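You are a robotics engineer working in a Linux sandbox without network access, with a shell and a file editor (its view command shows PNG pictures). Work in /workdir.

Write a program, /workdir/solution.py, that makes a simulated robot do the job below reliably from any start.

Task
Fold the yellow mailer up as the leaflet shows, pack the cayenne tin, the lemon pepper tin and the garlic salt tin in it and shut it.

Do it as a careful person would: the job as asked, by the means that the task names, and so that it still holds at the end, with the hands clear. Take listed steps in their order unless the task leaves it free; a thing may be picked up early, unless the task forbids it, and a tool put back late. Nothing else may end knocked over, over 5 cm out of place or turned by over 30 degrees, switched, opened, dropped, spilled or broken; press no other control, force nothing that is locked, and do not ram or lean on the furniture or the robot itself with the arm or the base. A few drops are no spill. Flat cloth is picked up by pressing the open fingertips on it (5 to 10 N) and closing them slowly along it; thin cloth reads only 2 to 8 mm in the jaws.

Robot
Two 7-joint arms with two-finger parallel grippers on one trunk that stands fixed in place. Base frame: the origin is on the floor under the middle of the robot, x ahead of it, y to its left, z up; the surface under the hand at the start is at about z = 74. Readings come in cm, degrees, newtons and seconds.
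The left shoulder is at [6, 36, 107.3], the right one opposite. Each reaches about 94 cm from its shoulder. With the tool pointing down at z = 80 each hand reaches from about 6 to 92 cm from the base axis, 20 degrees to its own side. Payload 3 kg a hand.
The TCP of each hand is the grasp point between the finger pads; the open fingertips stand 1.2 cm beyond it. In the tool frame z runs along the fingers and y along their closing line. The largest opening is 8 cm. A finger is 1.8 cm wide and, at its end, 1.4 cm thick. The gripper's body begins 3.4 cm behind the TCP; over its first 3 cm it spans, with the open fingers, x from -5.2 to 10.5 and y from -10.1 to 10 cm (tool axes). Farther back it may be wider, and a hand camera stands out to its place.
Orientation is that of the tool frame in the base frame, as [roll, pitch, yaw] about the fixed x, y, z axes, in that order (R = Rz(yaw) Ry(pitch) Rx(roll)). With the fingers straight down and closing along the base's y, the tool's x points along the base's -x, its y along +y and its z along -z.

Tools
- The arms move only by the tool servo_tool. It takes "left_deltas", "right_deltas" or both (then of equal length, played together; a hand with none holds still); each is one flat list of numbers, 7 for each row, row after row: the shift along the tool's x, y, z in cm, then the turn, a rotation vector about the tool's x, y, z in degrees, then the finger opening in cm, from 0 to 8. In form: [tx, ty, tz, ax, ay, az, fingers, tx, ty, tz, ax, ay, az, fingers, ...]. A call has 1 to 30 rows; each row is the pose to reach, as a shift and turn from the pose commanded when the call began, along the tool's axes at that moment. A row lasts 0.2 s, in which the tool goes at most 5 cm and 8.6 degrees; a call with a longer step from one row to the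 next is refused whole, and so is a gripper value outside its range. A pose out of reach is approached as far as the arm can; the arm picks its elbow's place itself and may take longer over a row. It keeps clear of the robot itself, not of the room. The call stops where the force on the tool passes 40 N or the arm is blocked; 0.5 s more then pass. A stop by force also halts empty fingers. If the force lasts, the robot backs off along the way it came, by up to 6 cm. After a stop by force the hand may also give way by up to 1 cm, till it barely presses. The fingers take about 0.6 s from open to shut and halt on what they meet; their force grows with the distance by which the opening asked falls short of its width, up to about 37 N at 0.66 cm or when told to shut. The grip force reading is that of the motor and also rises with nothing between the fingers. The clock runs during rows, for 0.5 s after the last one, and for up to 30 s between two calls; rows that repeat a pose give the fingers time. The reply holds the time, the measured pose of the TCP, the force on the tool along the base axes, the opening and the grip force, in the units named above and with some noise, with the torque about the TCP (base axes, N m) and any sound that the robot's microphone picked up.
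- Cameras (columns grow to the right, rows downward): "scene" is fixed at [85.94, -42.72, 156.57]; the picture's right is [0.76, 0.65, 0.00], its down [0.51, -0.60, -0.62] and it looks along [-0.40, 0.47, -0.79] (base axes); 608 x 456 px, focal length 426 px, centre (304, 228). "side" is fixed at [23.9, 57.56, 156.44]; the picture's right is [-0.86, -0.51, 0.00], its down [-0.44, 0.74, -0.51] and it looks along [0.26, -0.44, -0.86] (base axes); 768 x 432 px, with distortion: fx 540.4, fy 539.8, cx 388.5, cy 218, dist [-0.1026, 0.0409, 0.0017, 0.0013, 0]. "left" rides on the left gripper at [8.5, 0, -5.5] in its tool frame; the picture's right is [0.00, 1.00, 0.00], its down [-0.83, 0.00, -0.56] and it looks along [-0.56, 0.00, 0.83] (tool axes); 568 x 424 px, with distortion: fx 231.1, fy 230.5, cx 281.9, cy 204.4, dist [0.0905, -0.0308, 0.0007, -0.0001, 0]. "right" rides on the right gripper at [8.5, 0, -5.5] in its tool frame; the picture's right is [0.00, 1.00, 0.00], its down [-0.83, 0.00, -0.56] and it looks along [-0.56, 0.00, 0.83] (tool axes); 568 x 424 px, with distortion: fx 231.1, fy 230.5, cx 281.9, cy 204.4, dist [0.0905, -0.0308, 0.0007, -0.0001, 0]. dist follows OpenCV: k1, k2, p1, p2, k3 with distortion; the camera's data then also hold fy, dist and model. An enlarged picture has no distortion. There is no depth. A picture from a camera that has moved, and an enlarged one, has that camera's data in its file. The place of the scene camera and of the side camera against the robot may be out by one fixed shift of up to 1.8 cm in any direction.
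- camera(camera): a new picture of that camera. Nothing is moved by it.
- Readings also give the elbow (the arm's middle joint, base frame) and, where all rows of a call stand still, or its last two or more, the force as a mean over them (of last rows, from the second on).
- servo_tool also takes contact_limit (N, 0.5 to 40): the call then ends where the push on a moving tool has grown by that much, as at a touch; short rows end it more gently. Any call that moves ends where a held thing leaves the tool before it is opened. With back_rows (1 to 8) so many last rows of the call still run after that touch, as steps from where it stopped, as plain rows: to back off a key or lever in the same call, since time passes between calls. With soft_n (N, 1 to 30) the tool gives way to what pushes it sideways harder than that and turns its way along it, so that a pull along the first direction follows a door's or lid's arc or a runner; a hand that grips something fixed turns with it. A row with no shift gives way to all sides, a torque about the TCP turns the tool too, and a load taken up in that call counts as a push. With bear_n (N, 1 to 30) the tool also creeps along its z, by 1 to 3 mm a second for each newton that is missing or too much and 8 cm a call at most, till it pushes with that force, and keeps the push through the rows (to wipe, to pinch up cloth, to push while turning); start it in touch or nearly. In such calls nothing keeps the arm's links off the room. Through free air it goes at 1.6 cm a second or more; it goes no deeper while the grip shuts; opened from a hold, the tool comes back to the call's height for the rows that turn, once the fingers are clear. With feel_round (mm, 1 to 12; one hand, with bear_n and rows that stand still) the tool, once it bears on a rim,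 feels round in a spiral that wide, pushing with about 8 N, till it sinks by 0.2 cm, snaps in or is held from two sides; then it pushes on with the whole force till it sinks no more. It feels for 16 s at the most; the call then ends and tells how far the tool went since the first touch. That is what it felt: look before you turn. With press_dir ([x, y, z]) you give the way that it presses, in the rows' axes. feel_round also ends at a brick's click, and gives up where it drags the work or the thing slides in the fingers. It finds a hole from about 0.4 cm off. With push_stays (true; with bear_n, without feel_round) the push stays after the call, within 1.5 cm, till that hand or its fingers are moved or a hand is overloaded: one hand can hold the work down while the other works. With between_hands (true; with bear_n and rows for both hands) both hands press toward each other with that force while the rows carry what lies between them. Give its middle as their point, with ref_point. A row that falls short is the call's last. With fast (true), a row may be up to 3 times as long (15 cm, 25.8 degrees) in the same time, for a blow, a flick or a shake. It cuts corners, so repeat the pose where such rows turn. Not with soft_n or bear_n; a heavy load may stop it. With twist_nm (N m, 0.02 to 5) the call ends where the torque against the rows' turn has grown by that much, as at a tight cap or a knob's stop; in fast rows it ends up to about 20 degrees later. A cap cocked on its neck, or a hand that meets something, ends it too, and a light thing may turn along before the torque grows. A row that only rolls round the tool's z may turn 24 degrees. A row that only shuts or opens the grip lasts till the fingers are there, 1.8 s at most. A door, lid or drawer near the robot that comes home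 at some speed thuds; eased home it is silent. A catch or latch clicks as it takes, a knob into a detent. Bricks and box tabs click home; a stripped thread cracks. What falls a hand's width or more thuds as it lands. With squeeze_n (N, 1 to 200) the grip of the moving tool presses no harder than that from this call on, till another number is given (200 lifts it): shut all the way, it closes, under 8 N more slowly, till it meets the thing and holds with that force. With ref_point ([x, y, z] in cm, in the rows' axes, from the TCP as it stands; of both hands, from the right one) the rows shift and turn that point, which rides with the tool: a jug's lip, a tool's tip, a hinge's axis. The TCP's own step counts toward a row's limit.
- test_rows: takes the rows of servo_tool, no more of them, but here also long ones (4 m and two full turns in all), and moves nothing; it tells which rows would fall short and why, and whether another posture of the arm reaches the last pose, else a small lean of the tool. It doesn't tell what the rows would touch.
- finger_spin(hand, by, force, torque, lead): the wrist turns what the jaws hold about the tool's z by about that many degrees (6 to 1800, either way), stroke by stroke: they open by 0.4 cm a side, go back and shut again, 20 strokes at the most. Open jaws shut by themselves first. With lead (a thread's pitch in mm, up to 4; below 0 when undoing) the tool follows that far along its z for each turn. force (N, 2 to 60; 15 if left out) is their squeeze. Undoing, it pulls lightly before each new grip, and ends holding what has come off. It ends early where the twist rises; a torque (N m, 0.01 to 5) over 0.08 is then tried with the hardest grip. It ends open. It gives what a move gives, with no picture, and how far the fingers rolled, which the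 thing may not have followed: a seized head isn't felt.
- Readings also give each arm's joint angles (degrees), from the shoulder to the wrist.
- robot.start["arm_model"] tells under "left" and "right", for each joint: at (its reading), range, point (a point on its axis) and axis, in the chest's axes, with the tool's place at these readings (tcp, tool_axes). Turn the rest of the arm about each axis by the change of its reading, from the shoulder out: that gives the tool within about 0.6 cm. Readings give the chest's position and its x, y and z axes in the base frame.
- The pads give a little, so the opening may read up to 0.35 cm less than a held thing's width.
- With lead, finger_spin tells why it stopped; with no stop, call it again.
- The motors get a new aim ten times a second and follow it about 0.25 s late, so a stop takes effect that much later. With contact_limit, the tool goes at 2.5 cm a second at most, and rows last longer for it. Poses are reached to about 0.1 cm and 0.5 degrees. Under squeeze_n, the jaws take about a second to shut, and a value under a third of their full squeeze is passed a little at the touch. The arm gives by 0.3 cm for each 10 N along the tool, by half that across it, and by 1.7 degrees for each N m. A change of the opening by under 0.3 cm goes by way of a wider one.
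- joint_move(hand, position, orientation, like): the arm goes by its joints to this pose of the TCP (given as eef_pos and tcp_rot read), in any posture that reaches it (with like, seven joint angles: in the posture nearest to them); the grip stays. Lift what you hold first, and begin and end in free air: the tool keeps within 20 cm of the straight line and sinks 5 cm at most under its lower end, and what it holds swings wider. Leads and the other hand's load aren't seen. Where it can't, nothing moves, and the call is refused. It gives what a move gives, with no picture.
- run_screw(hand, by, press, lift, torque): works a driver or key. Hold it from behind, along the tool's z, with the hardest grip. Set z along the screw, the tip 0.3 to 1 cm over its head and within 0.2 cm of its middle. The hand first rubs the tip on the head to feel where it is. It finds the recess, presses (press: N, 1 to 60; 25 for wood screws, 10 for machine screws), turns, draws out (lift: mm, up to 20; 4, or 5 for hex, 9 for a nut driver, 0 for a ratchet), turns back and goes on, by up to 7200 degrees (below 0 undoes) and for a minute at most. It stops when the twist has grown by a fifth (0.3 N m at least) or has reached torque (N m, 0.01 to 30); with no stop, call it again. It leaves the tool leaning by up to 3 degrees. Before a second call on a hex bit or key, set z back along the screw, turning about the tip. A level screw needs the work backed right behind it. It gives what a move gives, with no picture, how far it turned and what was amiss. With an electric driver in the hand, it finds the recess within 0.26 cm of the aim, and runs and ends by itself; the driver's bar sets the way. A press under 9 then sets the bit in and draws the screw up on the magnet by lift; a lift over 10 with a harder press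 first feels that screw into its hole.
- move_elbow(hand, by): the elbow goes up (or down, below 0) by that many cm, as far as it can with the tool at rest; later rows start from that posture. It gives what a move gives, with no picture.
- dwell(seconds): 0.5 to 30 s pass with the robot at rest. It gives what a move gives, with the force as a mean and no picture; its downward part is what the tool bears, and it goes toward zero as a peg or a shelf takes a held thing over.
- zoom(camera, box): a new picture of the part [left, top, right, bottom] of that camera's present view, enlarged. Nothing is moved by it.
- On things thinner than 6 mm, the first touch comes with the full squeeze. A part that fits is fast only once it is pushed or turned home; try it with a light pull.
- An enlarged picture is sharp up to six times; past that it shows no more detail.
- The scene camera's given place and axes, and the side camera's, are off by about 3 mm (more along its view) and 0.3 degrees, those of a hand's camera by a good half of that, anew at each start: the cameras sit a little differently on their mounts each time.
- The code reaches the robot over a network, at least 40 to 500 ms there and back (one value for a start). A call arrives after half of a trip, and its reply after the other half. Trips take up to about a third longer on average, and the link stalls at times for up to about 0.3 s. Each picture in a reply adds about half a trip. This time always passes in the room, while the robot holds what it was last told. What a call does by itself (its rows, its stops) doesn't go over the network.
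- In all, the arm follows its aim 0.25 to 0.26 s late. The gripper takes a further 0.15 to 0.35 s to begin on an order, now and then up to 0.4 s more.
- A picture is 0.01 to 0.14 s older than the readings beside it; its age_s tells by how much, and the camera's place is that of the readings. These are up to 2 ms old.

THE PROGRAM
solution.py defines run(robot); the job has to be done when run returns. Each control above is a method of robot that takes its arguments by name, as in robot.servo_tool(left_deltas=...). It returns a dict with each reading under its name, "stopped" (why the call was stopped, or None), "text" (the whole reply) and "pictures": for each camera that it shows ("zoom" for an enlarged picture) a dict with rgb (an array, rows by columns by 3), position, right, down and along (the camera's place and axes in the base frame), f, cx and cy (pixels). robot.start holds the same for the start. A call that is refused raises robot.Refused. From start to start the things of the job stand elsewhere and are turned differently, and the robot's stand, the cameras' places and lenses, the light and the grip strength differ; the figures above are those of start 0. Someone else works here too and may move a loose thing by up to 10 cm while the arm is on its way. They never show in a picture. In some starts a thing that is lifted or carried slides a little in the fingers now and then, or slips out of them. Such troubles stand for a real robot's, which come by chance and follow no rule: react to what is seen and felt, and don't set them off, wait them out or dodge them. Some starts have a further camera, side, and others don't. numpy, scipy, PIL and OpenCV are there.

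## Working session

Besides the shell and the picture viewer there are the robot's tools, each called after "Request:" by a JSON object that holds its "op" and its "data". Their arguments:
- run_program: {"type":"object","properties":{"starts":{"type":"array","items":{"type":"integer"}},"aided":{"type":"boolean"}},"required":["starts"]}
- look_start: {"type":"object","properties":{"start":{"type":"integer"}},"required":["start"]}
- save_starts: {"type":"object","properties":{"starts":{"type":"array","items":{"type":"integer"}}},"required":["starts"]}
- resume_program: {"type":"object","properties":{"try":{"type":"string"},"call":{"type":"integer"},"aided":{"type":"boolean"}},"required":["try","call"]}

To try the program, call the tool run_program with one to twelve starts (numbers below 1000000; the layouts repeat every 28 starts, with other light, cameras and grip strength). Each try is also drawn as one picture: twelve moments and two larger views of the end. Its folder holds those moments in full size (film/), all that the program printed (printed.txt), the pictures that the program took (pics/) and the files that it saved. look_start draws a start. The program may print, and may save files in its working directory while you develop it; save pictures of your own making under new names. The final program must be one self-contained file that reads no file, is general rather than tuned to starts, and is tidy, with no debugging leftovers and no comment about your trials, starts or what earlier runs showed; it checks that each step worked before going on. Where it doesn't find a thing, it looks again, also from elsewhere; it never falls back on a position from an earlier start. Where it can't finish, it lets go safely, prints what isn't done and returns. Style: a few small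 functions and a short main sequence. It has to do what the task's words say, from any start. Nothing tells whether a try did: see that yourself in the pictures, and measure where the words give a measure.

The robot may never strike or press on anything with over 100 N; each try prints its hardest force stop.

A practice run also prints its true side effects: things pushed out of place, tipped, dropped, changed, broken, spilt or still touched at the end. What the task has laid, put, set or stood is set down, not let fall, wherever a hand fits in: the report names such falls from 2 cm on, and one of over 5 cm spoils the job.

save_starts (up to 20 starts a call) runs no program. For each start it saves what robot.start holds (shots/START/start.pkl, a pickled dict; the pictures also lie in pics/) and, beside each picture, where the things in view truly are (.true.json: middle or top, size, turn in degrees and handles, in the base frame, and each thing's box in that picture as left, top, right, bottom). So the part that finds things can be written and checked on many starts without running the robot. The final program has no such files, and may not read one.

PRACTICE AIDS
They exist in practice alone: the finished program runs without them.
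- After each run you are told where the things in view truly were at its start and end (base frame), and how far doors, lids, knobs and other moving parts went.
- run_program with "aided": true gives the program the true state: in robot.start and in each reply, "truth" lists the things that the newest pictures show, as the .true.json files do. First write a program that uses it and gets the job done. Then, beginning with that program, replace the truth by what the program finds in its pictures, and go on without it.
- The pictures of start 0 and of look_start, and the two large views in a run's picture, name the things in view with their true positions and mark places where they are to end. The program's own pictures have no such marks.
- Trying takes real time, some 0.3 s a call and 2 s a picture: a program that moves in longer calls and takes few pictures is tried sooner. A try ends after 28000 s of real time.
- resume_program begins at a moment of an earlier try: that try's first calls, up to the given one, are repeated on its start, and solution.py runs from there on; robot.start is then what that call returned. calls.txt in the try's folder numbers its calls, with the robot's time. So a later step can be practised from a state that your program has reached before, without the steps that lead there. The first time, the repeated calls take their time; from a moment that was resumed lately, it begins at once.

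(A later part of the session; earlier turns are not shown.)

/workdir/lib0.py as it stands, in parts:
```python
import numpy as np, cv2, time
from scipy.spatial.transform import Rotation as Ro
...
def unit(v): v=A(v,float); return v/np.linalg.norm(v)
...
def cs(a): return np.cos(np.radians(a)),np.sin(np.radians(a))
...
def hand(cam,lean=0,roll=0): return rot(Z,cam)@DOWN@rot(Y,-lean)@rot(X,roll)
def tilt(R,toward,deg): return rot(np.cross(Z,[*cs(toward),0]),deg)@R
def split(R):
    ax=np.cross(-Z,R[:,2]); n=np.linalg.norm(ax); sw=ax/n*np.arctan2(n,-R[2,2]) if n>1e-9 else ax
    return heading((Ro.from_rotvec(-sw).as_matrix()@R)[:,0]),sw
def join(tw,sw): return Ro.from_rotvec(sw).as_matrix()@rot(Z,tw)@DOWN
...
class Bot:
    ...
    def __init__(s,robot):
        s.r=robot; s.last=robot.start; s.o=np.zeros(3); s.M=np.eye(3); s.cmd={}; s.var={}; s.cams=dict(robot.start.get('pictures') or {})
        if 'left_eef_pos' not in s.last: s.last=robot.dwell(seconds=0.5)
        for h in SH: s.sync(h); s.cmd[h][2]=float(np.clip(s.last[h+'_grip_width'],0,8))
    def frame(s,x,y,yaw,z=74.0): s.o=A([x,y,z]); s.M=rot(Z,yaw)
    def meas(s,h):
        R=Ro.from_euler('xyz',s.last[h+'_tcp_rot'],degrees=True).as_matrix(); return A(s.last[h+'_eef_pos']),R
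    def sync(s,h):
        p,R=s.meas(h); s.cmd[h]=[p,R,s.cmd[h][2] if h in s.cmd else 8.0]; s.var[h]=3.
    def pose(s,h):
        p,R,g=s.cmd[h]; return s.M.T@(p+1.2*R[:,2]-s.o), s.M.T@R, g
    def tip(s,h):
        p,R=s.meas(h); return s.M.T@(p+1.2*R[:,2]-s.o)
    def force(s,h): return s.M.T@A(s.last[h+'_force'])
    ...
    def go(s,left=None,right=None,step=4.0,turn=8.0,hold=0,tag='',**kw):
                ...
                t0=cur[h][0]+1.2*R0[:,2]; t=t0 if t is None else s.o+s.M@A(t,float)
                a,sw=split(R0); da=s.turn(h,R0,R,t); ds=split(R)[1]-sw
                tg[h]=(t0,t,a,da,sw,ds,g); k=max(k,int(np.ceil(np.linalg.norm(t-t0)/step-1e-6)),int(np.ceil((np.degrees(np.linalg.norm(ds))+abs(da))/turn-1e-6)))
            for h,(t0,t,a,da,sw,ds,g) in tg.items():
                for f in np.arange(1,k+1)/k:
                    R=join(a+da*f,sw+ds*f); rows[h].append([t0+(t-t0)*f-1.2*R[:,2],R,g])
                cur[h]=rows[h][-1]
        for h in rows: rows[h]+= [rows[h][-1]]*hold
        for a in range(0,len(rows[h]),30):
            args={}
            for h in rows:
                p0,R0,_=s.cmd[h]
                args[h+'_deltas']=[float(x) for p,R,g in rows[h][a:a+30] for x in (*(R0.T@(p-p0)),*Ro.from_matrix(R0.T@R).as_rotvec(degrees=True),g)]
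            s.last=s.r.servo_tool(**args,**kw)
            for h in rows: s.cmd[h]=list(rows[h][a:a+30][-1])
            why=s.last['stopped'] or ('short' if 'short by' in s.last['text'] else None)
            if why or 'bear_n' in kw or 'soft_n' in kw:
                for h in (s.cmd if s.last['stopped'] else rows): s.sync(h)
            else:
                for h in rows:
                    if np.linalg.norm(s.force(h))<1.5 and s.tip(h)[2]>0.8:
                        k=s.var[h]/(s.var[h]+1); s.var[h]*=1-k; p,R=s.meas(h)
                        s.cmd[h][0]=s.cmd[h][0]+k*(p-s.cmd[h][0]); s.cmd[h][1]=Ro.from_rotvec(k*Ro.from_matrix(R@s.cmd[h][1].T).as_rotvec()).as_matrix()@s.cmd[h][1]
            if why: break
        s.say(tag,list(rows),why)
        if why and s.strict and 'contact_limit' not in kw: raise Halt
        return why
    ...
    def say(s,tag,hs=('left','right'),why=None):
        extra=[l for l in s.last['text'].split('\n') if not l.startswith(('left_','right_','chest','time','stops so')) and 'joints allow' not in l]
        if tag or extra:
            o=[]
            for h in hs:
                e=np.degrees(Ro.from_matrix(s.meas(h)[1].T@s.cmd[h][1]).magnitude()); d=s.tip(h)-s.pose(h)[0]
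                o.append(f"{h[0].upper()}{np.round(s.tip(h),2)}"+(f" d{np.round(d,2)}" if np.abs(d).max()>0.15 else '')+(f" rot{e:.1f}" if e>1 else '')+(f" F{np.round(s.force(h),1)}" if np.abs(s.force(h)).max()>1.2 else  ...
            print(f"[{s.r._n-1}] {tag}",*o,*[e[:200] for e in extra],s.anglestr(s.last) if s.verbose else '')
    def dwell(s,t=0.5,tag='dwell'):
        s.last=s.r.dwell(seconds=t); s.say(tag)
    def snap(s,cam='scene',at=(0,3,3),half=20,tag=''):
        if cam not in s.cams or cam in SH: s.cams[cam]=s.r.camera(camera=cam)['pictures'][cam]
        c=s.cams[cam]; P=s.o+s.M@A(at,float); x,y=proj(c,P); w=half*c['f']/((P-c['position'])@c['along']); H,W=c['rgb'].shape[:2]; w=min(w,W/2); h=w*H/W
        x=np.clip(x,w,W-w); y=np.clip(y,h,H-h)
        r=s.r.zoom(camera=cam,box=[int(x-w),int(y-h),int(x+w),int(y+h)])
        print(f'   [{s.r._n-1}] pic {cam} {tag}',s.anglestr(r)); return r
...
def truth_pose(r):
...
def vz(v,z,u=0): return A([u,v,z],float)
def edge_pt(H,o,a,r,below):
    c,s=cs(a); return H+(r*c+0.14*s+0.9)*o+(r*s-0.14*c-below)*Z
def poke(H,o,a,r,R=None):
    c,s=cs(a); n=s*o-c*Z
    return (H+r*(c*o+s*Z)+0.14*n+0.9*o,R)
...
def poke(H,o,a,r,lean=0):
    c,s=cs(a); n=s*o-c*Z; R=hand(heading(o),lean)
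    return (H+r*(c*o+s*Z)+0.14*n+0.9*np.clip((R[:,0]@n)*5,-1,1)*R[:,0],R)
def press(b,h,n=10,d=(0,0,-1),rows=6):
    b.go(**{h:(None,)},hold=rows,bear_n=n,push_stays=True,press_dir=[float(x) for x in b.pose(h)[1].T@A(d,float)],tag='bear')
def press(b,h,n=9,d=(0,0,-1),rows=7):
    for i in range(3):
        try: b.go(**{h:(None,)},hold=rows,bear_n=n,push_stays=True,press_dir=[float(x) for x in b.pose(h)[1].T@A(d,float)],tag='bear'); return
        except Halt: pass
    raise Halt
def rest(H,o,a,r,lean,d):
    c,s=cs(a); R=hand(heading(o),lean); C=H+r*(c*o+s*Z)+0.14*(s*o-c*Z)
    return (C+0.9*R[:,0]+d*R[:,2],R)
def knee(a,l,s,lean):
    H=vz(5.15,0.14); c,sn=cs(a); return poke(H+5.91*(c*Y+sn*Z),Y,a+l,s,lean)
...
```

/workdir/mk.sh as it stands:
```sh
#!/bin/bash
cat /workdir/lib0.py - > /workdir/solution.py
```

View /workdir/pics/b.jpg

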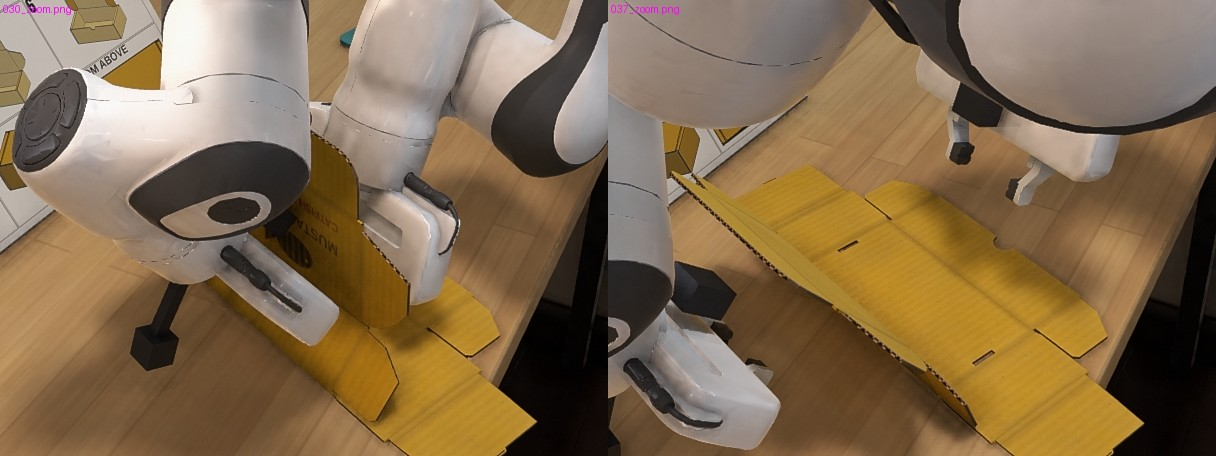

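```bash
cd /workdir; cat >> lib0.py <<'E'
def back(b,hu=-1,hv=-1.5,hl=24):
    RL=hand(90); RR=hand(-90,hl); H=vz(5.15,0.14); o=Y; L=21.15
    b.go(left=((0,27.8,12),RL,4),right=((hu,hv,12),RR,6))
    b.go(left=((0,27.8,0.8),),right=((hu,hv,1.3),))
    G=lambda w,**k: b.go(left=w,**k)
    press(b,'right',11)
    G(((0,27.4,0.03),),step=0.2)
    p=b.pose('left')[0]
    for i in range(9):
        p=p-0.07*Y; G((p,),hold=1)
        if b.force('left')[1]>5: break
    G([(p+edge_pt(H,o,x,L-0.015*x-0.0016*max(x-16,0)**2,0.1)-edge_pt(H,o,0,L,0.1),) for x in np.linspace(0,31,9)[1:]],hold=8,tag='arc')
    G([(b.pose('left')[0]+2.5*Y,),(vz(28.5,5),hand(90,20)),(vz(28.5,0.6),),(vz(27.1,0.6),)],step=2)
    G([rest(H,o,a,21.35,l,d) for a,l,d in ((7,27,1.4),(10,35,2),(15,42,2.3),(22,48,2.3),(30,50,2.3),(45,50,2.3))],step=1.5)
    G([knee(a,28,12.5,50) for a in (35,55,80)],step=1.5,tag='poke')
    G([knee(72,24,8,45),(vz(12,7),),(vz(11,4.2),hand(90,42))],step=1.5,tag='down')
    G([poke(H,Y,a,r,l) for a,r,l in ((72,4.7,42),(90,5,44),(105,5,44),(120,5,42),(132,5,38),(141,5,35))],step=0.7,hold=8,tag='141')
    b.go(left=poke(H,Y,135,5,37),right=((hu,hv-2.5,2.0),),step=0.4,tag='ease')
    b.go(right=((hu,-14,10),),step=2,tag='off')
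def tipto(a,r=18.5,e0=74): return vz(5.15,0.14)+r*vz(*cs(e0-a))-0.9*Y
def wallgrip(tilt_,ha,u=4,r=3.7,wa=None):
    c,s=cs(tilt_); wa=ha if wa is None else wa
    return vz(5.15-10.3*c,0.14+10.3*s,u)+r*vz(-cs(wa)[0],cs(wa)[1]), tilt(hand(0),-90,90-ha)
E
./mk.sh <<'E'
def job(b,robot):
    b.frame(*truth_pose(robot.start))
    back(b)
    H=vz(5.15,0.14)
    G=lambda w,**k: b.go(left=w,**k)
    G([poke(H,Y,a,5,l) for a,l in ((141,35),(147,33))],step=0.4,tag='147'); b.dwell(4)
    G([poke(H,Y,a,5,l) for a,l in ((130,38),(110,43),(90,45),(70,45))]+[(vz(20,6),),(vz(24,24),hand(90,10),0)],step=2,tag='away')
    b.frame(*truth_pose(b.last))
    G([(vz(7,24),hand(90)),(tipto(-4),)],tag='front')
    G([(tipto(a),) for a in (0,10,20,28)],step=1,tag='tip')
    p,R=wallgrip(28,38,wa=28)
    b.go(right=[(p-8*R[:,2],R,6),(p,)],step=2,tag='in'); b.snap('scene',(0,0,8),25)
    b.go(right=(None,None,0),hold=4,tag='shut')
    G((vz(22,26),))
    b.go(right=[wallgrip(t,a) for t,a in ((22,45),(12,58),(4,70),(0,80),(0,90))],step=0.7,turn=3,tag='90')
    b.go(right=wallgrip(0,97),turn=2,tag='97'); b.dwell(3)
    b.go(right=wallgrip(0,90),turn=2,tag='90')
    b.snap('scene',(0,0,8),25)
E
```

```text
(no output)
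```

Request:
{"op": "run_program", "data": {"starts": [14], "aided": true}}

```text
start 14: the program ran to its end; ended at 24 s after 15 calls; force stops 1, the hardest at 40 N; side effects: fry mailer is still touched; fry mailer flap is still touched; picture: runs/049_start14/film.png
truly, at the start (base frame, cm): yellow mailer middle [52.2, 21.9, 74.1], turned -23.0 degrees; cayenne tin middle [47.2, -18.7, 75.6], turned -105.0 degrees; yellow mailer inside top [52.4, 22.3, 74.3], turned -23.0 degrees; lemon pepper tin middle [55.3, -21.3, 75.6], turned -110.0 degrees; garlic salt tin middle [63.4, -24.0, 75.6], turned -104.0 degrees; yellow mailer back wall middle [55.3, 29.4, 74.1], turned to -0.0 degrees (shut 90.0, open 0.0); yellow mailer right back ear middle [66.1, 24.7, 74.1], turned to 0.0 degrees (shut 90.0, open 0.0); yellow mailer right lid wing middle [68.4, 32.6, 74.1], turned to 0.0 degrees (shut 90.0, open 0.0); yellow mailer lid middle [58.4, 36.7, 74.1], turned to -0.0 degrees (shut 90.0, open 0.0); yellow mailer right outer wall middle [64.0, 17.0, 74.1], turned to -0.0 degrees (shut 90.0, open 0.0); yellow mailer right wall top middle [67.0, 15.7, 74.1], turned to -0.0 degrees (shut 90.0, open 0.0); yellow mailer tuck flap middle [61.3, 43.7, 74.1], turned to -0.0 degrees (shut 90.0, open 0.0); yellow mailer right inner wall middle [70.0, 14.5, 74.1], turned to -0.0 degrees (shut 90.0, open 0.0); yellow mailer left back ear middle [44.4, 33.8, 74.1], turned to 0.0 degrees (shut 90.0, open 0.0); yellow mailer left lid wing middle [48.4, 40.9, 74.1], turned to 0.0 degrees (shut 90.0, open 0.0); yellow mailer front wall middle [49.1, 14.5, 74.1], turned to 0.0 degrees (shut 90.0, open 0.0)
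truly, at the end (base frame, cm): yellow mailer middle [52.1, 21.7, 74.2], turned -23.0 degrees; cayenne tin middle [47.2, -18.7, 75.6], turned -105.0 degrees; yellow mailer inside top [52.2, 22.0, 74.3], turned -23.0 degrees; lemon pepper tin middle [55.3, -21.3, 75.6], turned -110.0 degrees; yellow mailer tuck flap middle [61.0, 43.1, 77.5], turned to 0.9 degrees (shut 90.0, open 0.0); yellow mailer front wall middle [48.9, 14.2, 74.2], turned to 0.1 degrees (shut 90.0, open 0.0); yellow mailer back wall middle [55.2, 29.1, 74.3], turned to 1.9 degrees (shut 90.0, open 0.0); yellow mailer lid middle [58.2, 36.3, 75.6], turned to 12.4 degrees (shut 90.0, open 0.0); yellow mailer left outer wall middle [40.3, 26.6, 74.2], turned to 0.1 degrees (shut 90.0, open 0.0); yellow mailer left front ear middle [38.2, 18.8, 74.2], turned to 0.0 degrees (shut 90.0, open 0.0); yellow mailer right outer wall middle [63.9, 16.7, 74.2], turned to 0.1 degrees (shut 90.0, open 0.0); yellow mailer right front ear middle [59.8, 9.8, 74.2], turned to 0.0 degrees (shut 90.0, open 0.0); yellow mailer left back ear middle [44.3, 33.5, 74.3], turned to 0.0 degrees (shut 90.0, open 0.0); yellow mailer left lid wing middle [48.2, 40.5, 75.6], turned to -0.0 degrees (shut 90.0, open 0.0); yellow mailer left wall top middle [37.2, 27.9, 74.2], turned to -0.0 degrees (shut 90.0, open 0.0); yellow mailer right lid wing middle [68.2, 32.1, 75.6], turned to -0.0 degrees (shut 90.0, open 0.0)
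truly, parts that move: yellow mailer back wall turns from 90 (shut) to 0 (open) degrees: -0 at the start, -0 to 8.9 on the way, 1.9 at the end; yellow mailer right back ear turns from 90 (shut) to 0 (open) degrees: 0 at the start, 0 to 0 on the way, 0 at the end; yellow mailer right lid wing turns from 90 (shut) to 0 (open) degrees: 0 at the start, 0 to 0 on the way, -0 at the end; yellow mailer lid turns from 90 (shut) to 0 (open) degrees: -0 at the start, -0 to 27.5 on the way, 12.4 at the end; yellow mailer right outer wall turns from 90 (shut) to 0 (open) degrees: -0 at the start, -0 to 0.1 on the way, 0.1 at the end; yellow mailer right wall top turns from 90 (shut) to 0 (open) degrees: -0 at the start, -0 to -0 on the way, -0 at the end; yellow mailer tuck flap turns from 90 (shut) to 0 (open) degrees: -0 at the start, -0 to 7.4 on the way, 0.9 at the end; yellow mailer right inner wall turns from 90 (shut) to 0 (open) degrees: -0 at the start, -0 to -0 on the way, -0 at the end
[3] bear R[-0.96 -1.42  0.68] F[-1.9 -2.2 11.4] M=52.2,22.0,-22.6
[11] arc L[-0.1  23.66 10.67] d[-0.1   0.33  0.15] F[0.5 5.6 3. ] M=52.2,21.9,-22.6 bw=9 l=28 tf=7
[13]  L[-0.07 25.48  2.62] q[ -35   47   18   99   17   65 -143] stopped in row 5 (right hand): the force on the tool passed its limit at 40 N (the readings are from after the stop); the commanded pose is now the measured one M=52.1,21.7,-22.5 bw=2 l=12 tf=1
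HALT
   [14] pic side  M=52.1,21.6,-22.6
   [15] pic scene  M=52.1,21.7,-22.6
```

```bash
cd /workdir; cat runs/049_start14/calls.txt | cut -c1-200; ls runs/049_start14 runs/049_start14/film; grep -h "passed its limit" runs/*/printed.txt | cut -c1-150
```

```text
1 4.6 s servo_tool
2 5.9 s servo_tool
3 8.1 s servo_tool
4 9.8 s servo_tool
5 11.5 s servo_tool
6 12.5 s servo_tool
7 13.4 s servo_tool
8 14.4 s servo_tool
9 15.4 s servo_tool
10 16.3 s servo_tool
11 20.1 s servo_tool
12 22.7 s servo_tool
13 24.2 s servo_tool
14 24.2 s zoom
15 24.3 s zoom
runs/049_start14:
calls.txt
film
film.png
pics
printed.txt
solution.py

runs/049_start14/film:
00_0s.png
01_0s.png
02_6s.png
03_6s.png
04_6s.png
05_12s.png
06_12s.png
07_20s.png
08_20s.png
09_20s.png
10_24s.png
11_24s.png
[4] press t=5.2 L tip[-1.99 -4.05  0.35] cmd[-1.99 -4.05  0.35] F[-0.2  1.7 -0.4] g0.13 stops so far: 1, the hardest at 40 N stopped in row 3 (left ha
['chest axes: [[1.0, 0.0, -0.0001], [0.0, 1.0, 0.0], [0.0001, 0.0, 1.0]]', 'stops so far: 1, the hardest at 40 N', 'stopped in row 3 (left hand): the 
fold 75 [14.01 -7.54  1.96] [-0.5 -1.   0. ] [15.9] stopped in row 5 (left hand): the force on the tool passed its limit at 40 N (the readings are fro
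fold 90 [12.39 -7.49  2.66] [-0.6  0.3 -0.5] [44.4] stopped in row 6 (right hand): the force on the tool passed its limit at 40 N (the readings are fr
[10] slide L[0.03 4.1  0.33] F[0.4 0.3 1.8] q[ 12  28   0 137   0  15  80] stopped in row 5 (left hand): the force on the tool passed its limit at 40 
[14] slide L[0.26 2.6  0.34] F[-3.   0.1  5.2] q[ 14  28   0 137   0  15  81] stopped in row 3 (left hand): the force on the tool passed its limit at 
[16]  L[0.09 2.08 0.33] F[-3.5 -0.2 13.6] g7.95 q[ 15  28   0 137   0  15  82] stopped in row 1 (left hand): the force on the tool passed its limit at
[17] press L[0.09 2.1  0.35] F[0.3 0.1 1.6] g5.23 q[ 15  28   0 137   0  15  82] stopped in row 3 (left hand): the force on the tool passed its limit 
[9] push 25 L[-0.12 26.31  0.14] left joints allow a turn about the tool's z of: [120.0, -280.0] stopped in row 2 (right hand): the force on the tool 
[7] under L[ 0.02 26.47  2.98] left joints allow a turn about the tool's z of: [100.0, -280.0] stopped in row 3 (right hand): the force on the tool pa
[5] push R[  3.07 -12.22   0.05] right joints allow a turn about the tool's z of: [170.0, -240.0] stopped in row 3 (right hand): the force on the tool
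[3] press L[ 0.04 27.45  0.02] q[ -16   37    4  118   -7   25 -119] R[ 0.   -1.99  0.62] q[ 37  52  14  98 -13  13 -12] stopped in row 5 (right hand)
[3] bear R[-0.03 -1.96  0.62] F[-0.2 -0.5  1.9] q[ 37  52  14  98 -13  13 -11] stopped in row 4 (right hand): the force on the tool passed its limit a
[14] poke 88 5 L[-0.06  6.36  5.38] F[-0.2  1.8 -0.7] q[ -31   34   28  122   31   54 -142] stopped in row 5 (left hand): the force on the tool passed
[6] poke 120 L[0.09 4.25 4.66] F[-0.7  3.4 -0.9] q[ -32   34   32  126   28   46 -137] stopped in row 2 (right hand): the force on the tool passed its
[8] rho 16 L[ 4.18 -6.44  0.89] F[-0.3 -0.8  3.2] g1.65 q[ -18   39   35  130  -16   21 -176] stopped in row 4 (left hand): the force on the tool pass
[13]  L[-0.07 25.48  2.62] q[ -35   47   18   99   17   65 -143] stopped in row 5 (right hand): the force on the tool passed its limit at 40 N (the re
```

```bash
cd /workdir; ./mk.sh <<'E'
def job(b,robot):
    b.frame(*truth_pose(robot.start)); b.strict=False
    import io,contextlib
    b.go(right=((0,-30,15),))
    for name,R,g in (('v',hand(90),4),('v yaw',hand(105),4),('v shut',hand(90),0),('l22',hand(90,22),4),('l22 yaw',hand(105,22),4),('l22 yaw roll',hand(105,22,3),4),('l10 shut',hand(90,10),0),('l22 shut',hand(90,22),0),('l10 roll10 shut',hand(100,10,10),0),('up20',hand(90,-20),4)):
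        out=[]
        with contextlib.redirect_stdout(io.StringIO()):
            b.frame(*truth_pose(b.last))
            b.go(left=[((0,15,3),R,g),((0,15,1.2),)])
            for k in range(6):
                for d in ((0,0,0),(1.5,0,0),(-1.5,0,0),(0,1.5,0),(0,-1.5,0)):
                    p=b.pose('left')[0]+d
                    w=b.go(left=(p,),step=0.4,hold=3 if not any(d) else 0,bear_n=10,push_stays=True,press_dir=[float(x) for x in R.T@-Z])
                    out.append('X' if w else '.')
                out.append(' ')
            z=b.tip('left')[2]; f=b.force('left')
            b.go(left=((0,15,3),),step=1)
        print(name,''.join(out),round(z,2),f.round(1),np.round(truth_pose(b.last),1))
E
```

```text
(no output)
```

Request:
{"op": "run_program", "data": {"starts": [14], "aided": true}}

```text
start 14: the program ran to its end; ended at 441 s after 321 calls; force stops 1, the hardest at 40 N; side effects: none; picture: runs/050_start14/film.png
truly, at the start (base frame, cm): yellow mailer middle [52.2, 21.9, 74.1], turned -23.0 degrees; cayenne tin middle [47.2, -18.7, 75.6], turned -105.0 degrees; yellow mailer inside top [52.4, 22.3, 74.3], turned -23.0 degrees; lemon pepper tin middle [55.3, -21.3, 75.6], turned -110.0 degrees; garlic salt tin middle [63.4, -24.0, 75.6], turned -104.0 degrees; yellow mailer back wall middle [55.3, 29.4, 74.1], turned to -0.0 degrees (shut 90.0, open 0.0); yellow mailer right back ear middle [66.1, 24.7, 74.1], turned to 0.0 degrees (shut 90.0, open 0.0); yellow mailer right lid wing middle [68.4, 32.6, 74.1], turned to 0.0 degrees (shut 90.0, open 0.0); yellow mailer lid middle [58.4, 36.7, 74.1], turned to -0.0 degrees (shut 90.0, open 0.0); yellow mailer right outer wall middle [64.0, 17.0, 74.1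], turned to -0.0 degrees (shut 90.0, open 0.0); yellow mailer right wall top middle [67.0, 15.7, 74.1], turned to -0.0 degrees (shut 90.0, open 0.0); yellow mailer tuck flap middle [61.3, 43.7, 74.1], turned to -0.0 degrees (shut 90.0, open 0.0); yellow mailer right inner wall middle [70.0, 14.5, 74.1], turned to -0.0 degrees (shut 90.0, open 0.0); yellow mailer left back ear middle [44.4, 33.8, 74.1], turned to 0.0 degrees (shut 90.0, open 0.0); yellow mailer left lid wing middle [48.4, 40.9, 74.1], turned to 0.0 degrees (shut 90.0, open 0.0); yellow mailer front wall middle [49.1, 14.5, 74.1], turned to 0.0 degrees (shut 90.0, open 0.0)
truly, at the end (base frame, cm): yellow mailer middle [59.7, 22.1, 74.2], turned -3.0 degrees; cayenne tin middle [47.2, -18.7, 75.6], turned -105.0 degrees; yellow mailer inside top [59.7, 22.5, 74.3], turned -3.0 degrees; lemon pepper tin middle [55.3, -21.3, 75.6], turned -110.0 degrees; garlic salt tin middle [63.4, -24.0, 75.6], turned -104.0 degrees; yellow mailer lid middle [60.6, 38.1, 74.1], turned to 0.0 degrees (shut 90.0, open 0.0); yellow mailer back wall middle [60.2, 30.2, 74.2], turned to -0.0 degrees (shut 90.0, open 0.0); yellow mailer tuck flap middle [61.0, 45.7, 74.2], turned to 0.2 degrees (shut 90.0, open 0.0); yellow mailer left lid wing middle [49.8, 38.7, 74.2], turned to 0.4 degrees (shut 90.0, open 0.0); yellow mailer right lid wing middle [71.4, 37.5, 74.2], turned to 0.3 degrees (shut 90.0, open 0.0); yellow mailer left back ear middle [48.4, 30.7, 74.2], turned to 0.2 degrees (shut 90.0, open 0.0); yellow mailer right back ear middle [71.9, 29.4, 74.2], turned to 0.4 degrees (shut 90.0, open 0.0); yellow mailer left outer wall middle [46.9, 22.8, 74.2], turned to 0.0 degrees (shut 90.0, open 0.0); yellow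 mailer right outer wall middle [72.5, 21.4, 74.2], turned to -0.0 degrees (shut 90.0, open 0.0); yellow mailer left wall top middle [43.7, 23.0, 74.2], turned to 0.0 degrees (shut 90.0, open 0.0); yellow mailer right wall top middle [75.8, 21.2, 74.2], turned to 0.0 degrees (shut 90.0, open 0.0)
truly, parts that move: yellow mailer back wall turns from 90 (shut) to 0 (open) degrees: -0 at the start, -0 to -0 on the way, -0 at the end; yellow mailer right back ear turns from 90 (shut) to 0 (open) degrees: 0 at the start, 0 to 0.4 on the way, 0.4 at the end; yellow mailer right lid wing turns from 90 (shut) to 0 (open) degrees: 0 at the start, 0 to 0.3 on the way, 0.3 at the end; yellow mailer lid turns from 90 (shut) to 0 (open) degrees: -0 at the start, -0 to -0 on the way, 0 at the end; yellow mailer right outer wall turns from 90 (shut) to 0 (open) degrees: -0 at the start, -0 to 0.1 on the way, -0 at the end; yellow mailer right wall top turns from 90 (shut) to 0 (open) degrees: -0 at the start, -0 to 0.1 on the way, 0 at the end; yellow mailer tuck flap turns from 90 (shut) to 0 (open) degrees: -0 at the start, -0 to 0.2 on the way, 0.2 at the end; yellow mailer right inner wall turns from 90 (shut) to 0 (open) degrees: -0 at the start, -0 to -0 on the way, -0 at the end
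v ..... ..... ..... ..... ..... ...X.  0.33 [-1.8  3.9 10.2] [ 52.6  20.7 -20.2]
v yaw ..... ..... ..... ..... ..... .....  0.31 [-1.4  4.1 10.9] [ 53.2  21.1 -16.8]
v shut ..... ..... ..... ..... ..... .....  0.31 [-1.   3.8  8.6] [ 54.1  21.2 -13.6]
l22 ..... ..... ..... ..... ..... .....  0.65 [-0.4  3.6  8.9] [ 55.1  21.2 -12. ]
l22 yaw ..... ..... ..... ..... ..... .....  0.63 [0.1 4.1 9.9] [56.6 21.4 -9.2]
l22 yaw roll ..... ..... ..... ..... ..... .....  0.72 [-0.3  4.3  8.8] [56.9 21.6 -9.1]
l10 shut ..... ..... ..... ..... ..... .....  0.47 [-1.1  4.2  9.5] [57.7 21.8 -7.3]
l22 shut ..... ..... ..... ..... ..... .....  0.64 [-0.9  3.5  8.6] [58.3 22.  -5.8]
l10 roll10 shut ..... ..... ..... ..... ..... .....  0.5 [-0.9  4.4 10.4] [58.7 22.  -4.6]
up20 ..... ..... ..... ..... ..... .....  0.61 [ 0.2  4.3 10.2] [59.7 22.1 -3.1]
```

```bash
cd /workdir; python3 - <<'E'
s=open('lib0.py').read()
old=s[s.index("        for a in range(0,len(rows[h]),30):"):s.index("        s.say(tag,list(rows),why)")]
new='''        a=0; tries=0
        for h in rows:
            if 'bear_n' not in kw: s.holding.pop(h,None)
        while a<len(rows[h]):
            args={}
            for h in rows:
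                p0,R0,_=s.cmd[h]
                args[h+'_deltas']=[float(x) for p,R,g in rows[h][a:a+30] for x in (*(R0.T@(p-p0)),*Ro.from_matrix(R0.T@R).as_rotvec(degrees=True),g)]
            s.last=s.r.servo_tool(**args,**kw)
            for h in rows: s.cmd[h]=list(rows[h][a:a+30][-1])
            why=s.last['stopped'] or ('short' if 'short by' in s.last['text'] else None)
            if why or 'bear_n' in kw or 'soft_n' in kw:
                for h in (s.cmd if s.last['stopped'] else rows): s.sync(h)
            else:
                for h in rows:
                    if np.linalg.norm(s.force(h))<1.5 and s.tip(h)[2]>0.8:
                        k=s.var[h]/(s.var[h]+1); s.var[h]*=1-k; p,R=s.meas(h)
                        s.cmd[h][0]=s.cmd[h][0]+k*(p-s.cmd[h][0]); s.cmd[h][1]=Ro.from_rotvec(k*Ro.from_matrix(R@s.cmd[h][1].T).as_rotvec()).as_matrix()@s.cmd[h][1]
            m=re.search(r'stopped in row (\\d+) \\((\\w+) hand\\): the force',s.last['text'])
            if m and tries<2 and 'bear_n' not in kw and 'contact_limit' not in kw:
                tries+=1; a+=max(int(m[1])-2,0); s.say('SPIKE '+m[2]); print('   ',s.last['stopped'])
                for k,(n,d) in list(s.holding.items()): press(s,k,n,d)
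                continue
            if why: break
            a+=30
'''
s=s.replace(old,new).replace("import numpy as np, cv2, time","import numpy as np, cv2, time, re").replace("s.cmd={}; s.var={};","s.cmd={}; s.var={}; s.holding={};")
s=s.replace("tag='bear'); return","tag='bear'); b.holding[h]=(n,d); return")
s=s.replace("RL=hand(90); RR=hand(-90,hl); H=vz(5.15,0.14); o=Y; L=21.15\n    b.go(left=((0,27.8,12),RL,4),right=((hu,hv,12),RR,6))\n    b.go(left=((0,27.8,0.8),),right=((hu,hv,1.3),))","RL=hand(90); RR=hand(-93,hl); H=vz(5.15,0.14); o=Y; L=21.15\n    b.go(left=((0,27.8,12),RL,4),right=((hu,hv,12),RR,6))\n    b.go(left=((0,27.8,0.8),),right=((hu,hv,1.3),))")
s=s.replace("l for l in s.last['text'].split('\\n') if not l.startswith(('left_','right_','chest','time','stops so'))","l for l in s.last['text'].split('\\n') if not l.startswith(('left_','right_','chest','time','stops so'))")
open('lib0.py','w').write(s)
t=open('solution.py').read(); 
j=open('runs/049_start14/solution.py').read(); j=j[j.index('def job'):]
open('solution.py','w').write(s+j)
E
```

```text
(no output)
```

Request:
{"op": "run_program", "data": {"starts": [14], "aided": true}}

```text
start 14: the program ran to its end; ended at 75 s after 31 calls; force stops 0; side effects: none; picture: runs/051_start14/film.png
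truly, at the start (base frame, cm): yellow mailer middle [52.2, 21.9, 74.1], turned -23.0 degrees; cayenne tin middle [47.2, -18.7, 75.6], turned -105.0 degrees; yellow mailer inside top [52.4, 22.3, 74.3], turned -23.0 degrees; lemon pepper tin middle [55.3, -21.3, 75.6], turned -110.0 degrees; garlic salt tin middle [63.4, -24.0, 75.6], turned -104.0 degrees; yellow mailer back wall middle [55.3, 29.4, 74.1], turned to -0.0 degrees (shut 90.0, open 0.0); yellow mailer right back ear middle [66.1, 24.7, 74.1], turned to 0.0 degrees (shut 90.0, open 0.0); yellow mailer right lid wing middle [68.4, 32.6, 74.1], turned to 0.0 degrees (shut 90.0, open 0.0); yellow mailer lid middle [58.4, 36.7, 74.1], turned to -0.0 degrees (shut 90.0, open 0.0); yellow mailer right outer wall middle [64.0, 17.0, 74.1], turned to -0.0 degrees (shut 90.0, open 0.0); yellow mailer right wall top middle [67.0, 15.7, 74.1], turned to -0.0 degrees (shut 90.0, open 0.0); yellow mailer tuck flap middle [61.3, 43.7, 74.1], turned to -0.0 degrees (shut 90.0, open 0.0); yellow mailer right inner wall middle [70.0, 14.5, 74.1], turned to -0.0 degrees (shut 90.0, open 0.0); yellow mailer left back ear middle [44.4, 33.8, 74.1], turned to 0.0 degrees (shut 90.0, open 0.0); yellow mailer left lid wing middle [48.4, 40.9, 74.1], turned to 0.0 degrees (shut 90.0, open 0.0); yellow mailer front wall middle [49.1, 14.5, 74.1], turned to 0.0 degrees (shut 90.0, open 0.0)
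truly, at the end (base frame, cm): yellow mailer middle [48.9, 13.8, 74.1], turned -23.0 degrees; cayenne tin middle [47.2, -18.7, 75.6], turned -105.0 degrees; yellow mailer inside top [49.1, 14.2, 74.3], turned -23.0 degrees; lemon pepper tin middle [55.3, -21.3, 75.6], turned -110.0 degrees; yellow mailer front wall middle [45.8, 6.4, 74.2], turned to 0.7 degrees (shut 90.0, open 0.0); yellow mailer right front ear middle [56.7, 1.9, 74.2], turned to 0.0 degrees (shut 90.0, open 0.0); yellow mailer right outer wall middle [60.7, 8.9, 74.2], turned to 0.0 degrees (shut 90.0, open 0.0); yellow mailer back wall middle [51.5, 19.9, 76.7], turned to 60.4 degrees (shut 90.0, open 0.0); yellow mailer tuck flap middle [55.2, 28.7, 88.9], turned to 0.2 degrees (shut 90.0, open 0.0); yellow mailer right wall top middle [63.8, 7.6, 74.2], turned to 0.0 degrees (shut 90.0, open 0.0); yellow mailer right back ear middle [62.3, 15.3, 76.6], turned to 0.2 degrees (shut 90.0, open 0.0); yellow mailer left front ear middle [35.0, 11.0, 74.2], turned to 0.0 degrees (shut 90.0, open 0.0); yellow mailer right inner wall middle [66.7, 6.4, 74.2], turned to 0.0 degrees (shut 90.0, open 0.0); yellow mailer lid middle [53.3, 24.2, 83.1], turned to -10.7 degrees (shut 90.0, open 0.0); yellow mailer left outer wall middle [37.1, 18.8, 74.1], turned to -0.0 degrees (shut 90.0, open 0.0); yellow mailer right lid wing middle [63.3, 20.1, 83.1], turned to -0.0 degrees (shut 90.0, open 0.0)
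truly, parts that move: yellow mailer back wall turns from 90 (shut) to 0 (open) degrees: -0 at the start, -0 to 128.1 on the way, 60.4 at the end; yellow mailer right back ear turns from 90 (shut) to 0 (open) degrees: 0 at the start, 0 to 0.2 on the way, 0.2 at the end; yellow mailer right lid wing turns from 90 (shut) to 0 (open) degrees: 0 at the start, 0 to 0 on the way, -0 at the end; yellow mailer lid turns from 90 (shut) to 0 (open) degrees: -0 at the start, -31.3 to 30.4 on the way, -10.7 at the end; yellow mailer right outer wall turns from 90 (shut) to 0 (open) degrees: -0 at the start, -0 to -0 on the way, 0 at the end; yellow mailer right wall top turns from 90 (shut) to 0 (open) degrees: -0 at the start, -0 to -0 on the way, 0 at the end; yellow mailer tuck flap turns from 90 (shut) to 0 (open) degrees: -0 at the start, -0 to 7.7 on the way, 0.2 at the end; yellow mailer right inner wall turns from 90 (shut) to 0 (open) degrees: -0 at the start, -0 to -0 on the way, 0 at the end
[3] bear R[-0.95 -1.45  0.68] F[ 0.1 -2.6  9.9] M=52.2,22.0,-22.6
[10] arc L[-0.01 23.55 10.64] d[-0.01  0.16  0.12] F[-0.9  5.8  2.6] M=52.2,21.9,-22.8 bw=7 l=30 tf=8
[13] poke L[ 0.07  2.98 17.21] bw=81 fw=1 l=26 tf=3
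[14] down L[-0.03 10.99  4.06] bw=54 l=18 tf=1
[15] 141 L[0.08 2.52 3.62] d[0.08 0.91 0.41] F[-0.2 16.8  4.3] M=52.1,21.5,-23.1 bw=128 l=-31 tf=0
[16] ease L[-0.04  2.25  3.43] F[0.1 0.4 3.3] R[-1.06 -4.    1.56] M=51.8,20.8,-23.4 bw=124 l=-12
[17] off R[ -0.97 -14.06   9.71] d[ 0.02 -0.04 -0.16] M=51.7,20.6,-23.1 bw=123
[18] 147 L[0.09 1.01 3.02] M=49.1,14.3,-22.8 bw=80 l=-10
[19] dwell L[0.11 1.06 3.04] R[ -0.97 -14.03   9.72] d[ 0.01 -0.01 -0.15] M=48.9,13.8,-22.6 bw=78
[20] away L[-0.02 23.94 24.09] M=48.9,13.8,-22.8 bw=66
[21] front L[-0.11  7.97 18.25] F[-1.  -1.7  0.5] M=48.9,13.8,-22.7
[22] tip L[-0.08 17.07 13.35] M=48.9,13.9,-22.7 tilt9 bw=61
[23] in R[ 3.96 -7.34  6.69] M=48.9,13.9,-22.8 tilt8
   [24] pic scene  
[25] shut R[ 3.95 -7.35  6.69] 
[27] 90 R[ 4.01 -5.08  3.81] M=48.9,13.8,-22.8 bw=60 l=-11
[28] 97 R[ 4.06 -4.65  3.78] M=48.9,13.8,-22.9
[29] dwell L[-0.29 22.15 26.18] d[-0.24  0.13  0.15] R[ 4.06 -4.65  3.78] 
[30] 90 R[ 3.97 -5.07  3.8 ] M=48.9,13.8,-22.8
   [31] pic scene
```

```bash
cd /workdir; python3 - <<'E'
s=open('lib0.py').read()
a=s.index("    G([poke(H,Y,a,r,l) for a,r,l in ((72,4.7,42)"); e=s.index("def tipto")
s=s[:a]+'''    b.go(right=[((hu,hv,1.6),),((hu,-4,1.6),),((hu,-4,1.0),)],step=1); press(b,'right',11)
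    G([poke(H,Y,a,r,l) for a,r,l in ((72,5.2,42),(90,5.4,44),(105,5.3,44),(122,5.0,42),(138,4.6,38),(146,4.3,35))],step=0.7,tag='146')
    for i in range(8):
        t=b.tip('left')-H; a=np.degrees(np.arctan2(t[2],t[1])+np.arcsin(0.14/np.hypot(*t[1:])))
        if a>146: break
        G((b.pose('left')[0]-0.2*unit([0,0.35,0.94]),),hold=1,tag='more %.0f'%a)
    b.dwell(hold)
    G([poke(H,Y,a,4.6,l) for a,l in ((140,35),(130,38),(110,43),(90,43),(70,42))]+[(vz(20,6),),(vz(24,24),hand(90,10),0)],step=2,tag='away')
    b.go(right=[((hu,-4,1.6),),((hu,-14,10),)],step=2,tag='off')
'''+s[e:]
s=s.replace("def back(b,hu=-1,hv=-1.5,hl=24):","def back(b,hu=-1,hv=-1.5,hl=24,hold=12):")
open('lib0.py','w').write(s)
E
./mk.sh <<'E'
def job(b,robot):
    b.frame(*truth_pose(robot.start))
    back(b)
    H=vz(5.15,0.14)
    G=lambda w,**k: b.go(left=w,**k)
    b.frame(*truth_pose(b.last))
    G([(vz(7,24),hand(90)),(tipto(-4,e0=78),)],tag='front')
    G([(tipto(a,e0=76),) for a in (0,10,20,30)],step=1,tag='tip')
    p,R=wallgrip(26,38,wa=26)
    b.go(right=[(p-8*R[:,2],R,6),(p,)],step=2,tag='in'); b.snap('scene',(0,0,8),25)
    b.go(right=(None,None,0),hold=4,tag='shut')
    G((vz(22,26),))
    b.go(right=[wallgrip(t,a) for t,a in ((22,45),(12,58),(4,70),(0,80),(0,90))],step=0.7,turn=3,tag='90')
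    b.go(right=wallgrip(0,97),turn=2,tag='97'); b.dwell(3)
    b.go(right=wallgrip(0,90),turn=2,tag='90')
    b.snap('scene',(0,0,8),25)
E
```

```text
(no output)
```

Request:
{"op": "run_program", "data": {"starts": [14], "aided": true}}

```text
start 14: the program ran to its end; ended at 85 s after 34 calls; force stops 0; side effects: fry mailer front is still touched; picture: runs/052_start14/film.png
truly, at the start (base frame, cm): yellow mailer middle [52.2, 21.9, 74.1], turned -23.0 degrees; cayenne tin middle [47.2, -18.7, 75.6], turned -105.0 degrees; yellow mailer inside top [52.4, 22.3, 74.3], turned -23.0 degrees; lemon pepper tin middle [55.3, -21.3, 75.6], turned -110.0 degrees; garlic salt tin middle [63.4, -24.0, 75.6], turned -104.0 degrees; yellow mailer back wall middle [55.3, 29.4, 74.1], turned to -0.0 degrees (shut 90.0, open 0.0); yellow mailer right back ear middle [66.1, 24.7, 74.1], turned to 0.0 degrees (shut 90.0, open 0.0); yellow mailer right lid wing middle [68.4, 32.6, 74.1], turned to 0.0 degrees (shut 90.0, open 0.0); yellow mailer lid middle [58.4, 36.7, 74.1], turned to -0.0 degrees (shut 90.0, open 0.0); yellow mailer right outer wall middle [64.0, 17.0, 74.1], turned to -0.0 degrees (shut 90.0, open 0.0); yellow mailer right wall top middle [67.0, 15.7, 74.1], turned to -0.0 degrees (shut 90.0, open 0.0); yellow mailer tuck flap middle [61.3, 43.7, 74.1], turned to -0.0 degrees (shut 90.0, open 0.0); yellow mailer right inner wall middle [70.0, 14.5, 74.1], turned to -0.0 degrees (shut 90.0, open 0.0); yellow mailer left back ear middle [44.4, 33.8, 74.1], turned to 0.0 degrees (shut 90.0, open 0.0); yellow mailer left lid wing middle [48.4, 40.9, 74.1], turned to 0.0 degrees (shut 90.0, open 0.0); yellow mailer front wall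 middle [49.1, 14.5, 74.1], turned to 0.0 degrees (shut 90.0, open 0.0)
truly, at the end (base frame, cm): yellow mailer middle [50.8, 18.7, 74.2], turned -23.0 degrees; cayenne tin middle [47.2, -18.7, 75.6], turned -105.0 degrees; yellow mailer inside top [51.0, 19.1, 74.3], turned -23.0 degrees; lemon pepper tin middle [55.3, -21.3, 75.6], turned -110.0 degrees; garlic salt tin middle [63.4, -24.0, 75.6], turned -104.0 degrees; yellow mailer front wall middle [48.8, 13.9, 77.1], turned to 89.3 degrees (shut 90.0, open 0.0); yellow mailer right front ear middle [59.7, 9.4, 77.0], turned to 0.0 degrees (shut 90.0, open 0.0); yellow mailer right outer wall middle [62.7, 13.8, 74.2], turned to 0.6 degrees (shut 90.0, open 0.0); yellow mailer back wall middle [53.5, 25.1, 76.5], turned to 52.8 degrees (shut 90.0, open 0.0); yellow mailer tuck flap middle [56.2, 31.7, 90.2], turned to 0.9 degrees (shut 90.0, open 0.0); yellow mailer right wall top middle [65.7, 12.5, 74.2], turned to -0.0 degrees (shut 90.0, open 0.0); yellow mailer right back ear middle [64.3, 20.5, 76.4], turned to 0.0 degrees (shut 90.0, open 0.0); yellow mailer left front ear middle [38.0, 18.4, 77.0], turned to 0.0 degrees (shut 90.0, open 0.0); yellow mailer right inner wall middle [68.6, 11.3, 74.2], turned to -0.0 degrees (shut 90.0, open 0.0); yellow mailer lid middle [55.0, 28.7, 83.4], turned to 12.0 degrees (shut 90.0, open 0.0); yellow mailer right lid wing middle [65.0, 24.6, 83.4], turned to -0.0 degrees (shut 90.0, open 0.0)
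truly, parts that move: yellow mailer back wall turns from 90 (shut) to 0 (open) degrees: -0 at the start, -0 to 104.8 on the way, 52.8 at the end; yellow mailer right back ear turns from 90 (shut) to 0 (open) degrees: 0 at the start, 0 to 0 on the way, 0 at the end; yellow mailer right lid wing turns from 90 (shut) to 0 (open) degrees: 0 at the start, 0 to 0 on the way, -0 at the end; yellow mailer lid turns from 90 (shut) to 0 (open) degrees: -0 at the start, -0 to 29.3 on the way, 12 at the end; yellow mailer right outer wall turns from 90 (shut) to 0 (open) degrees: -0 at the start, -0 to 0.7 on the way, 0.6 at the end; yellow mailer right wall top turns from 90 (shut) to 0 (open) degrees: -0 at the start, -0 to -0 on the way, -0 at the end; yellow mailer tuck flap turns from 90 (shut) to 0 (open) degrees: -0 at the start, -0 to 8.3 on the way, 0.9 at the end; yellow mailer right inner wall turns from 90 (shut) to 0 (open) degrees: -0 at the start, -0 to -0 on the way, -0 at the end
[3] bear R[-1.02 -1.5   0.65] F[-1.1 -3.8 11.3] M=52.2,22.0,-22.7
[11] arc L[-0.07 23.58 10.73] d[-0.07  0.26  0.21] F[-0.9  5.7  2.4] M=52.2,22.0,-22.6 bw=8 l=29 tf=8
[14] poke L[-0.04  3.1  17.1 ] M=52.3,22.0,-22.7 bw=81 l=26 tf=3
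[15] down L[-0.05 10.83  4.19] bw=55 l=18 tf=1
[17] bear R[-0.99 -3.94  0.66] F[-1.8 -4.1 11. ] M=50.9,18.6,-22.5 bw=44 fw=1 l=15
[18] 146 L[0.14 1.76 2.84] d[0.14 0.16 0.13] F[-1.   3.8  2.2] M=50.9,18.6,-22.6 bw=103 l=13
[19] more 143 L[0.11 1.72 2.73] d[0.11 0.19 0.21] F[0.8 3.5 5.2] bw=104
[20] more 145 L[0.09 1.72 2.58] d[0.09 0.26 0.25] F[-0.7  5.3  5.6] bw=105
[21] dwell L[0.1  1.72 2.58] d[0.1  0.26 0.25] F[0.  4.7 4.9] R[-0.97 -3.93  0.66] F[-0.9 -3.5 11.1] fw=0
[22] away L[ 0.02 23.95 23.98] bw=58
[23] off R[ -1.08 -13.98   9.45] 
[24] front L[ 0.18  6.69 18.42] M=50.9,18.6,-22.7
[25] tip L[ 0.11 17.09 13.31] M=51.0,18.9,-22.8 tilt17 bw=53
[26] in R[ 4.1  -7.43  6.21] M=51.0,19.0,-22.4 tilt16 l=12
   [27] pic scene  
[28] shut R[ 4.07 -7.42  6.28] F[-0.1  1.1  2. ] g0.28 M=51.1,19.1,-22.6 tilt22 bw=52 fw=15
[30] 90 R[ 4.02 -5.16  4.04] d[ 0.02 -0.01  0.2 ] F[-0.2  1.2  3.3] g0.28 M=50.9,18.7,-22.4 fw=89 row=1
[31] 97 R[ 4.   -4.68  4.02] d[0.   0.02 0.21] F[2.5 0.2 5.8] g0.28 M=50.8,18.7,-22.6 bw=53 fw=96
[32] dwell L[ 0.16 22.   26.13] R[ 3.97 -4.62  3.99] d[-0.03  0.07  0.18] F[-0.9  0.2  6.1] g0.28 M=50.8,18.7,-22.8 fw=97
[33] 90 R[ 3.99 -5.15  4.03] d[-0.01  0.    0.19] F[-1.5  0.6  5.3] g0.28 M=50.8,18.7,-22.5 fw=89
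   [34] pic scene
```

```bash
cd /workdir; python3 - <<'E'
s=open('lib0.py').read()
s=s.replace("    b.go(right=[((hu,hv,1.6),),((hu,-4,1.6),),((hu,-4,1.0),)],step=1); press(b,'right',11)\n","")
s=s.replace("b.go(right=[((hu,-4,1.6),),((hu,-14,10),)],step=2,tag='off')","b.go(right=[((hu,hv,1.6),),((hu,-14,10),)],step=2,tag='off')")
s=s.replace("hv=-1.5,hl=24,hold=12","hv=-2,hl=24,hold=12").replace("press(b,'right',11)\n    G(((0,27.4,0.03),),step=0.2)","press(b,'right',13)\n    G(((0,27.4,0.03),),step=0.2)")
s=s.replace("(122,5.0,42),(138,4.6,38),(146,4.3,35))],step=0.7,tag='146')","(122,4.9,42),(138,4.3,37),(146,4.0,34))],step=0.7,tag='146')").replace("if a>146: break","if a>148: break")
open('lib0.py','w').write(s)
j=open('runs/052_start14/solution.py').read(); j=j[j.index('def job'):]
open('solution.py','w').write(s+j)
E
```

```text
(no output)
```

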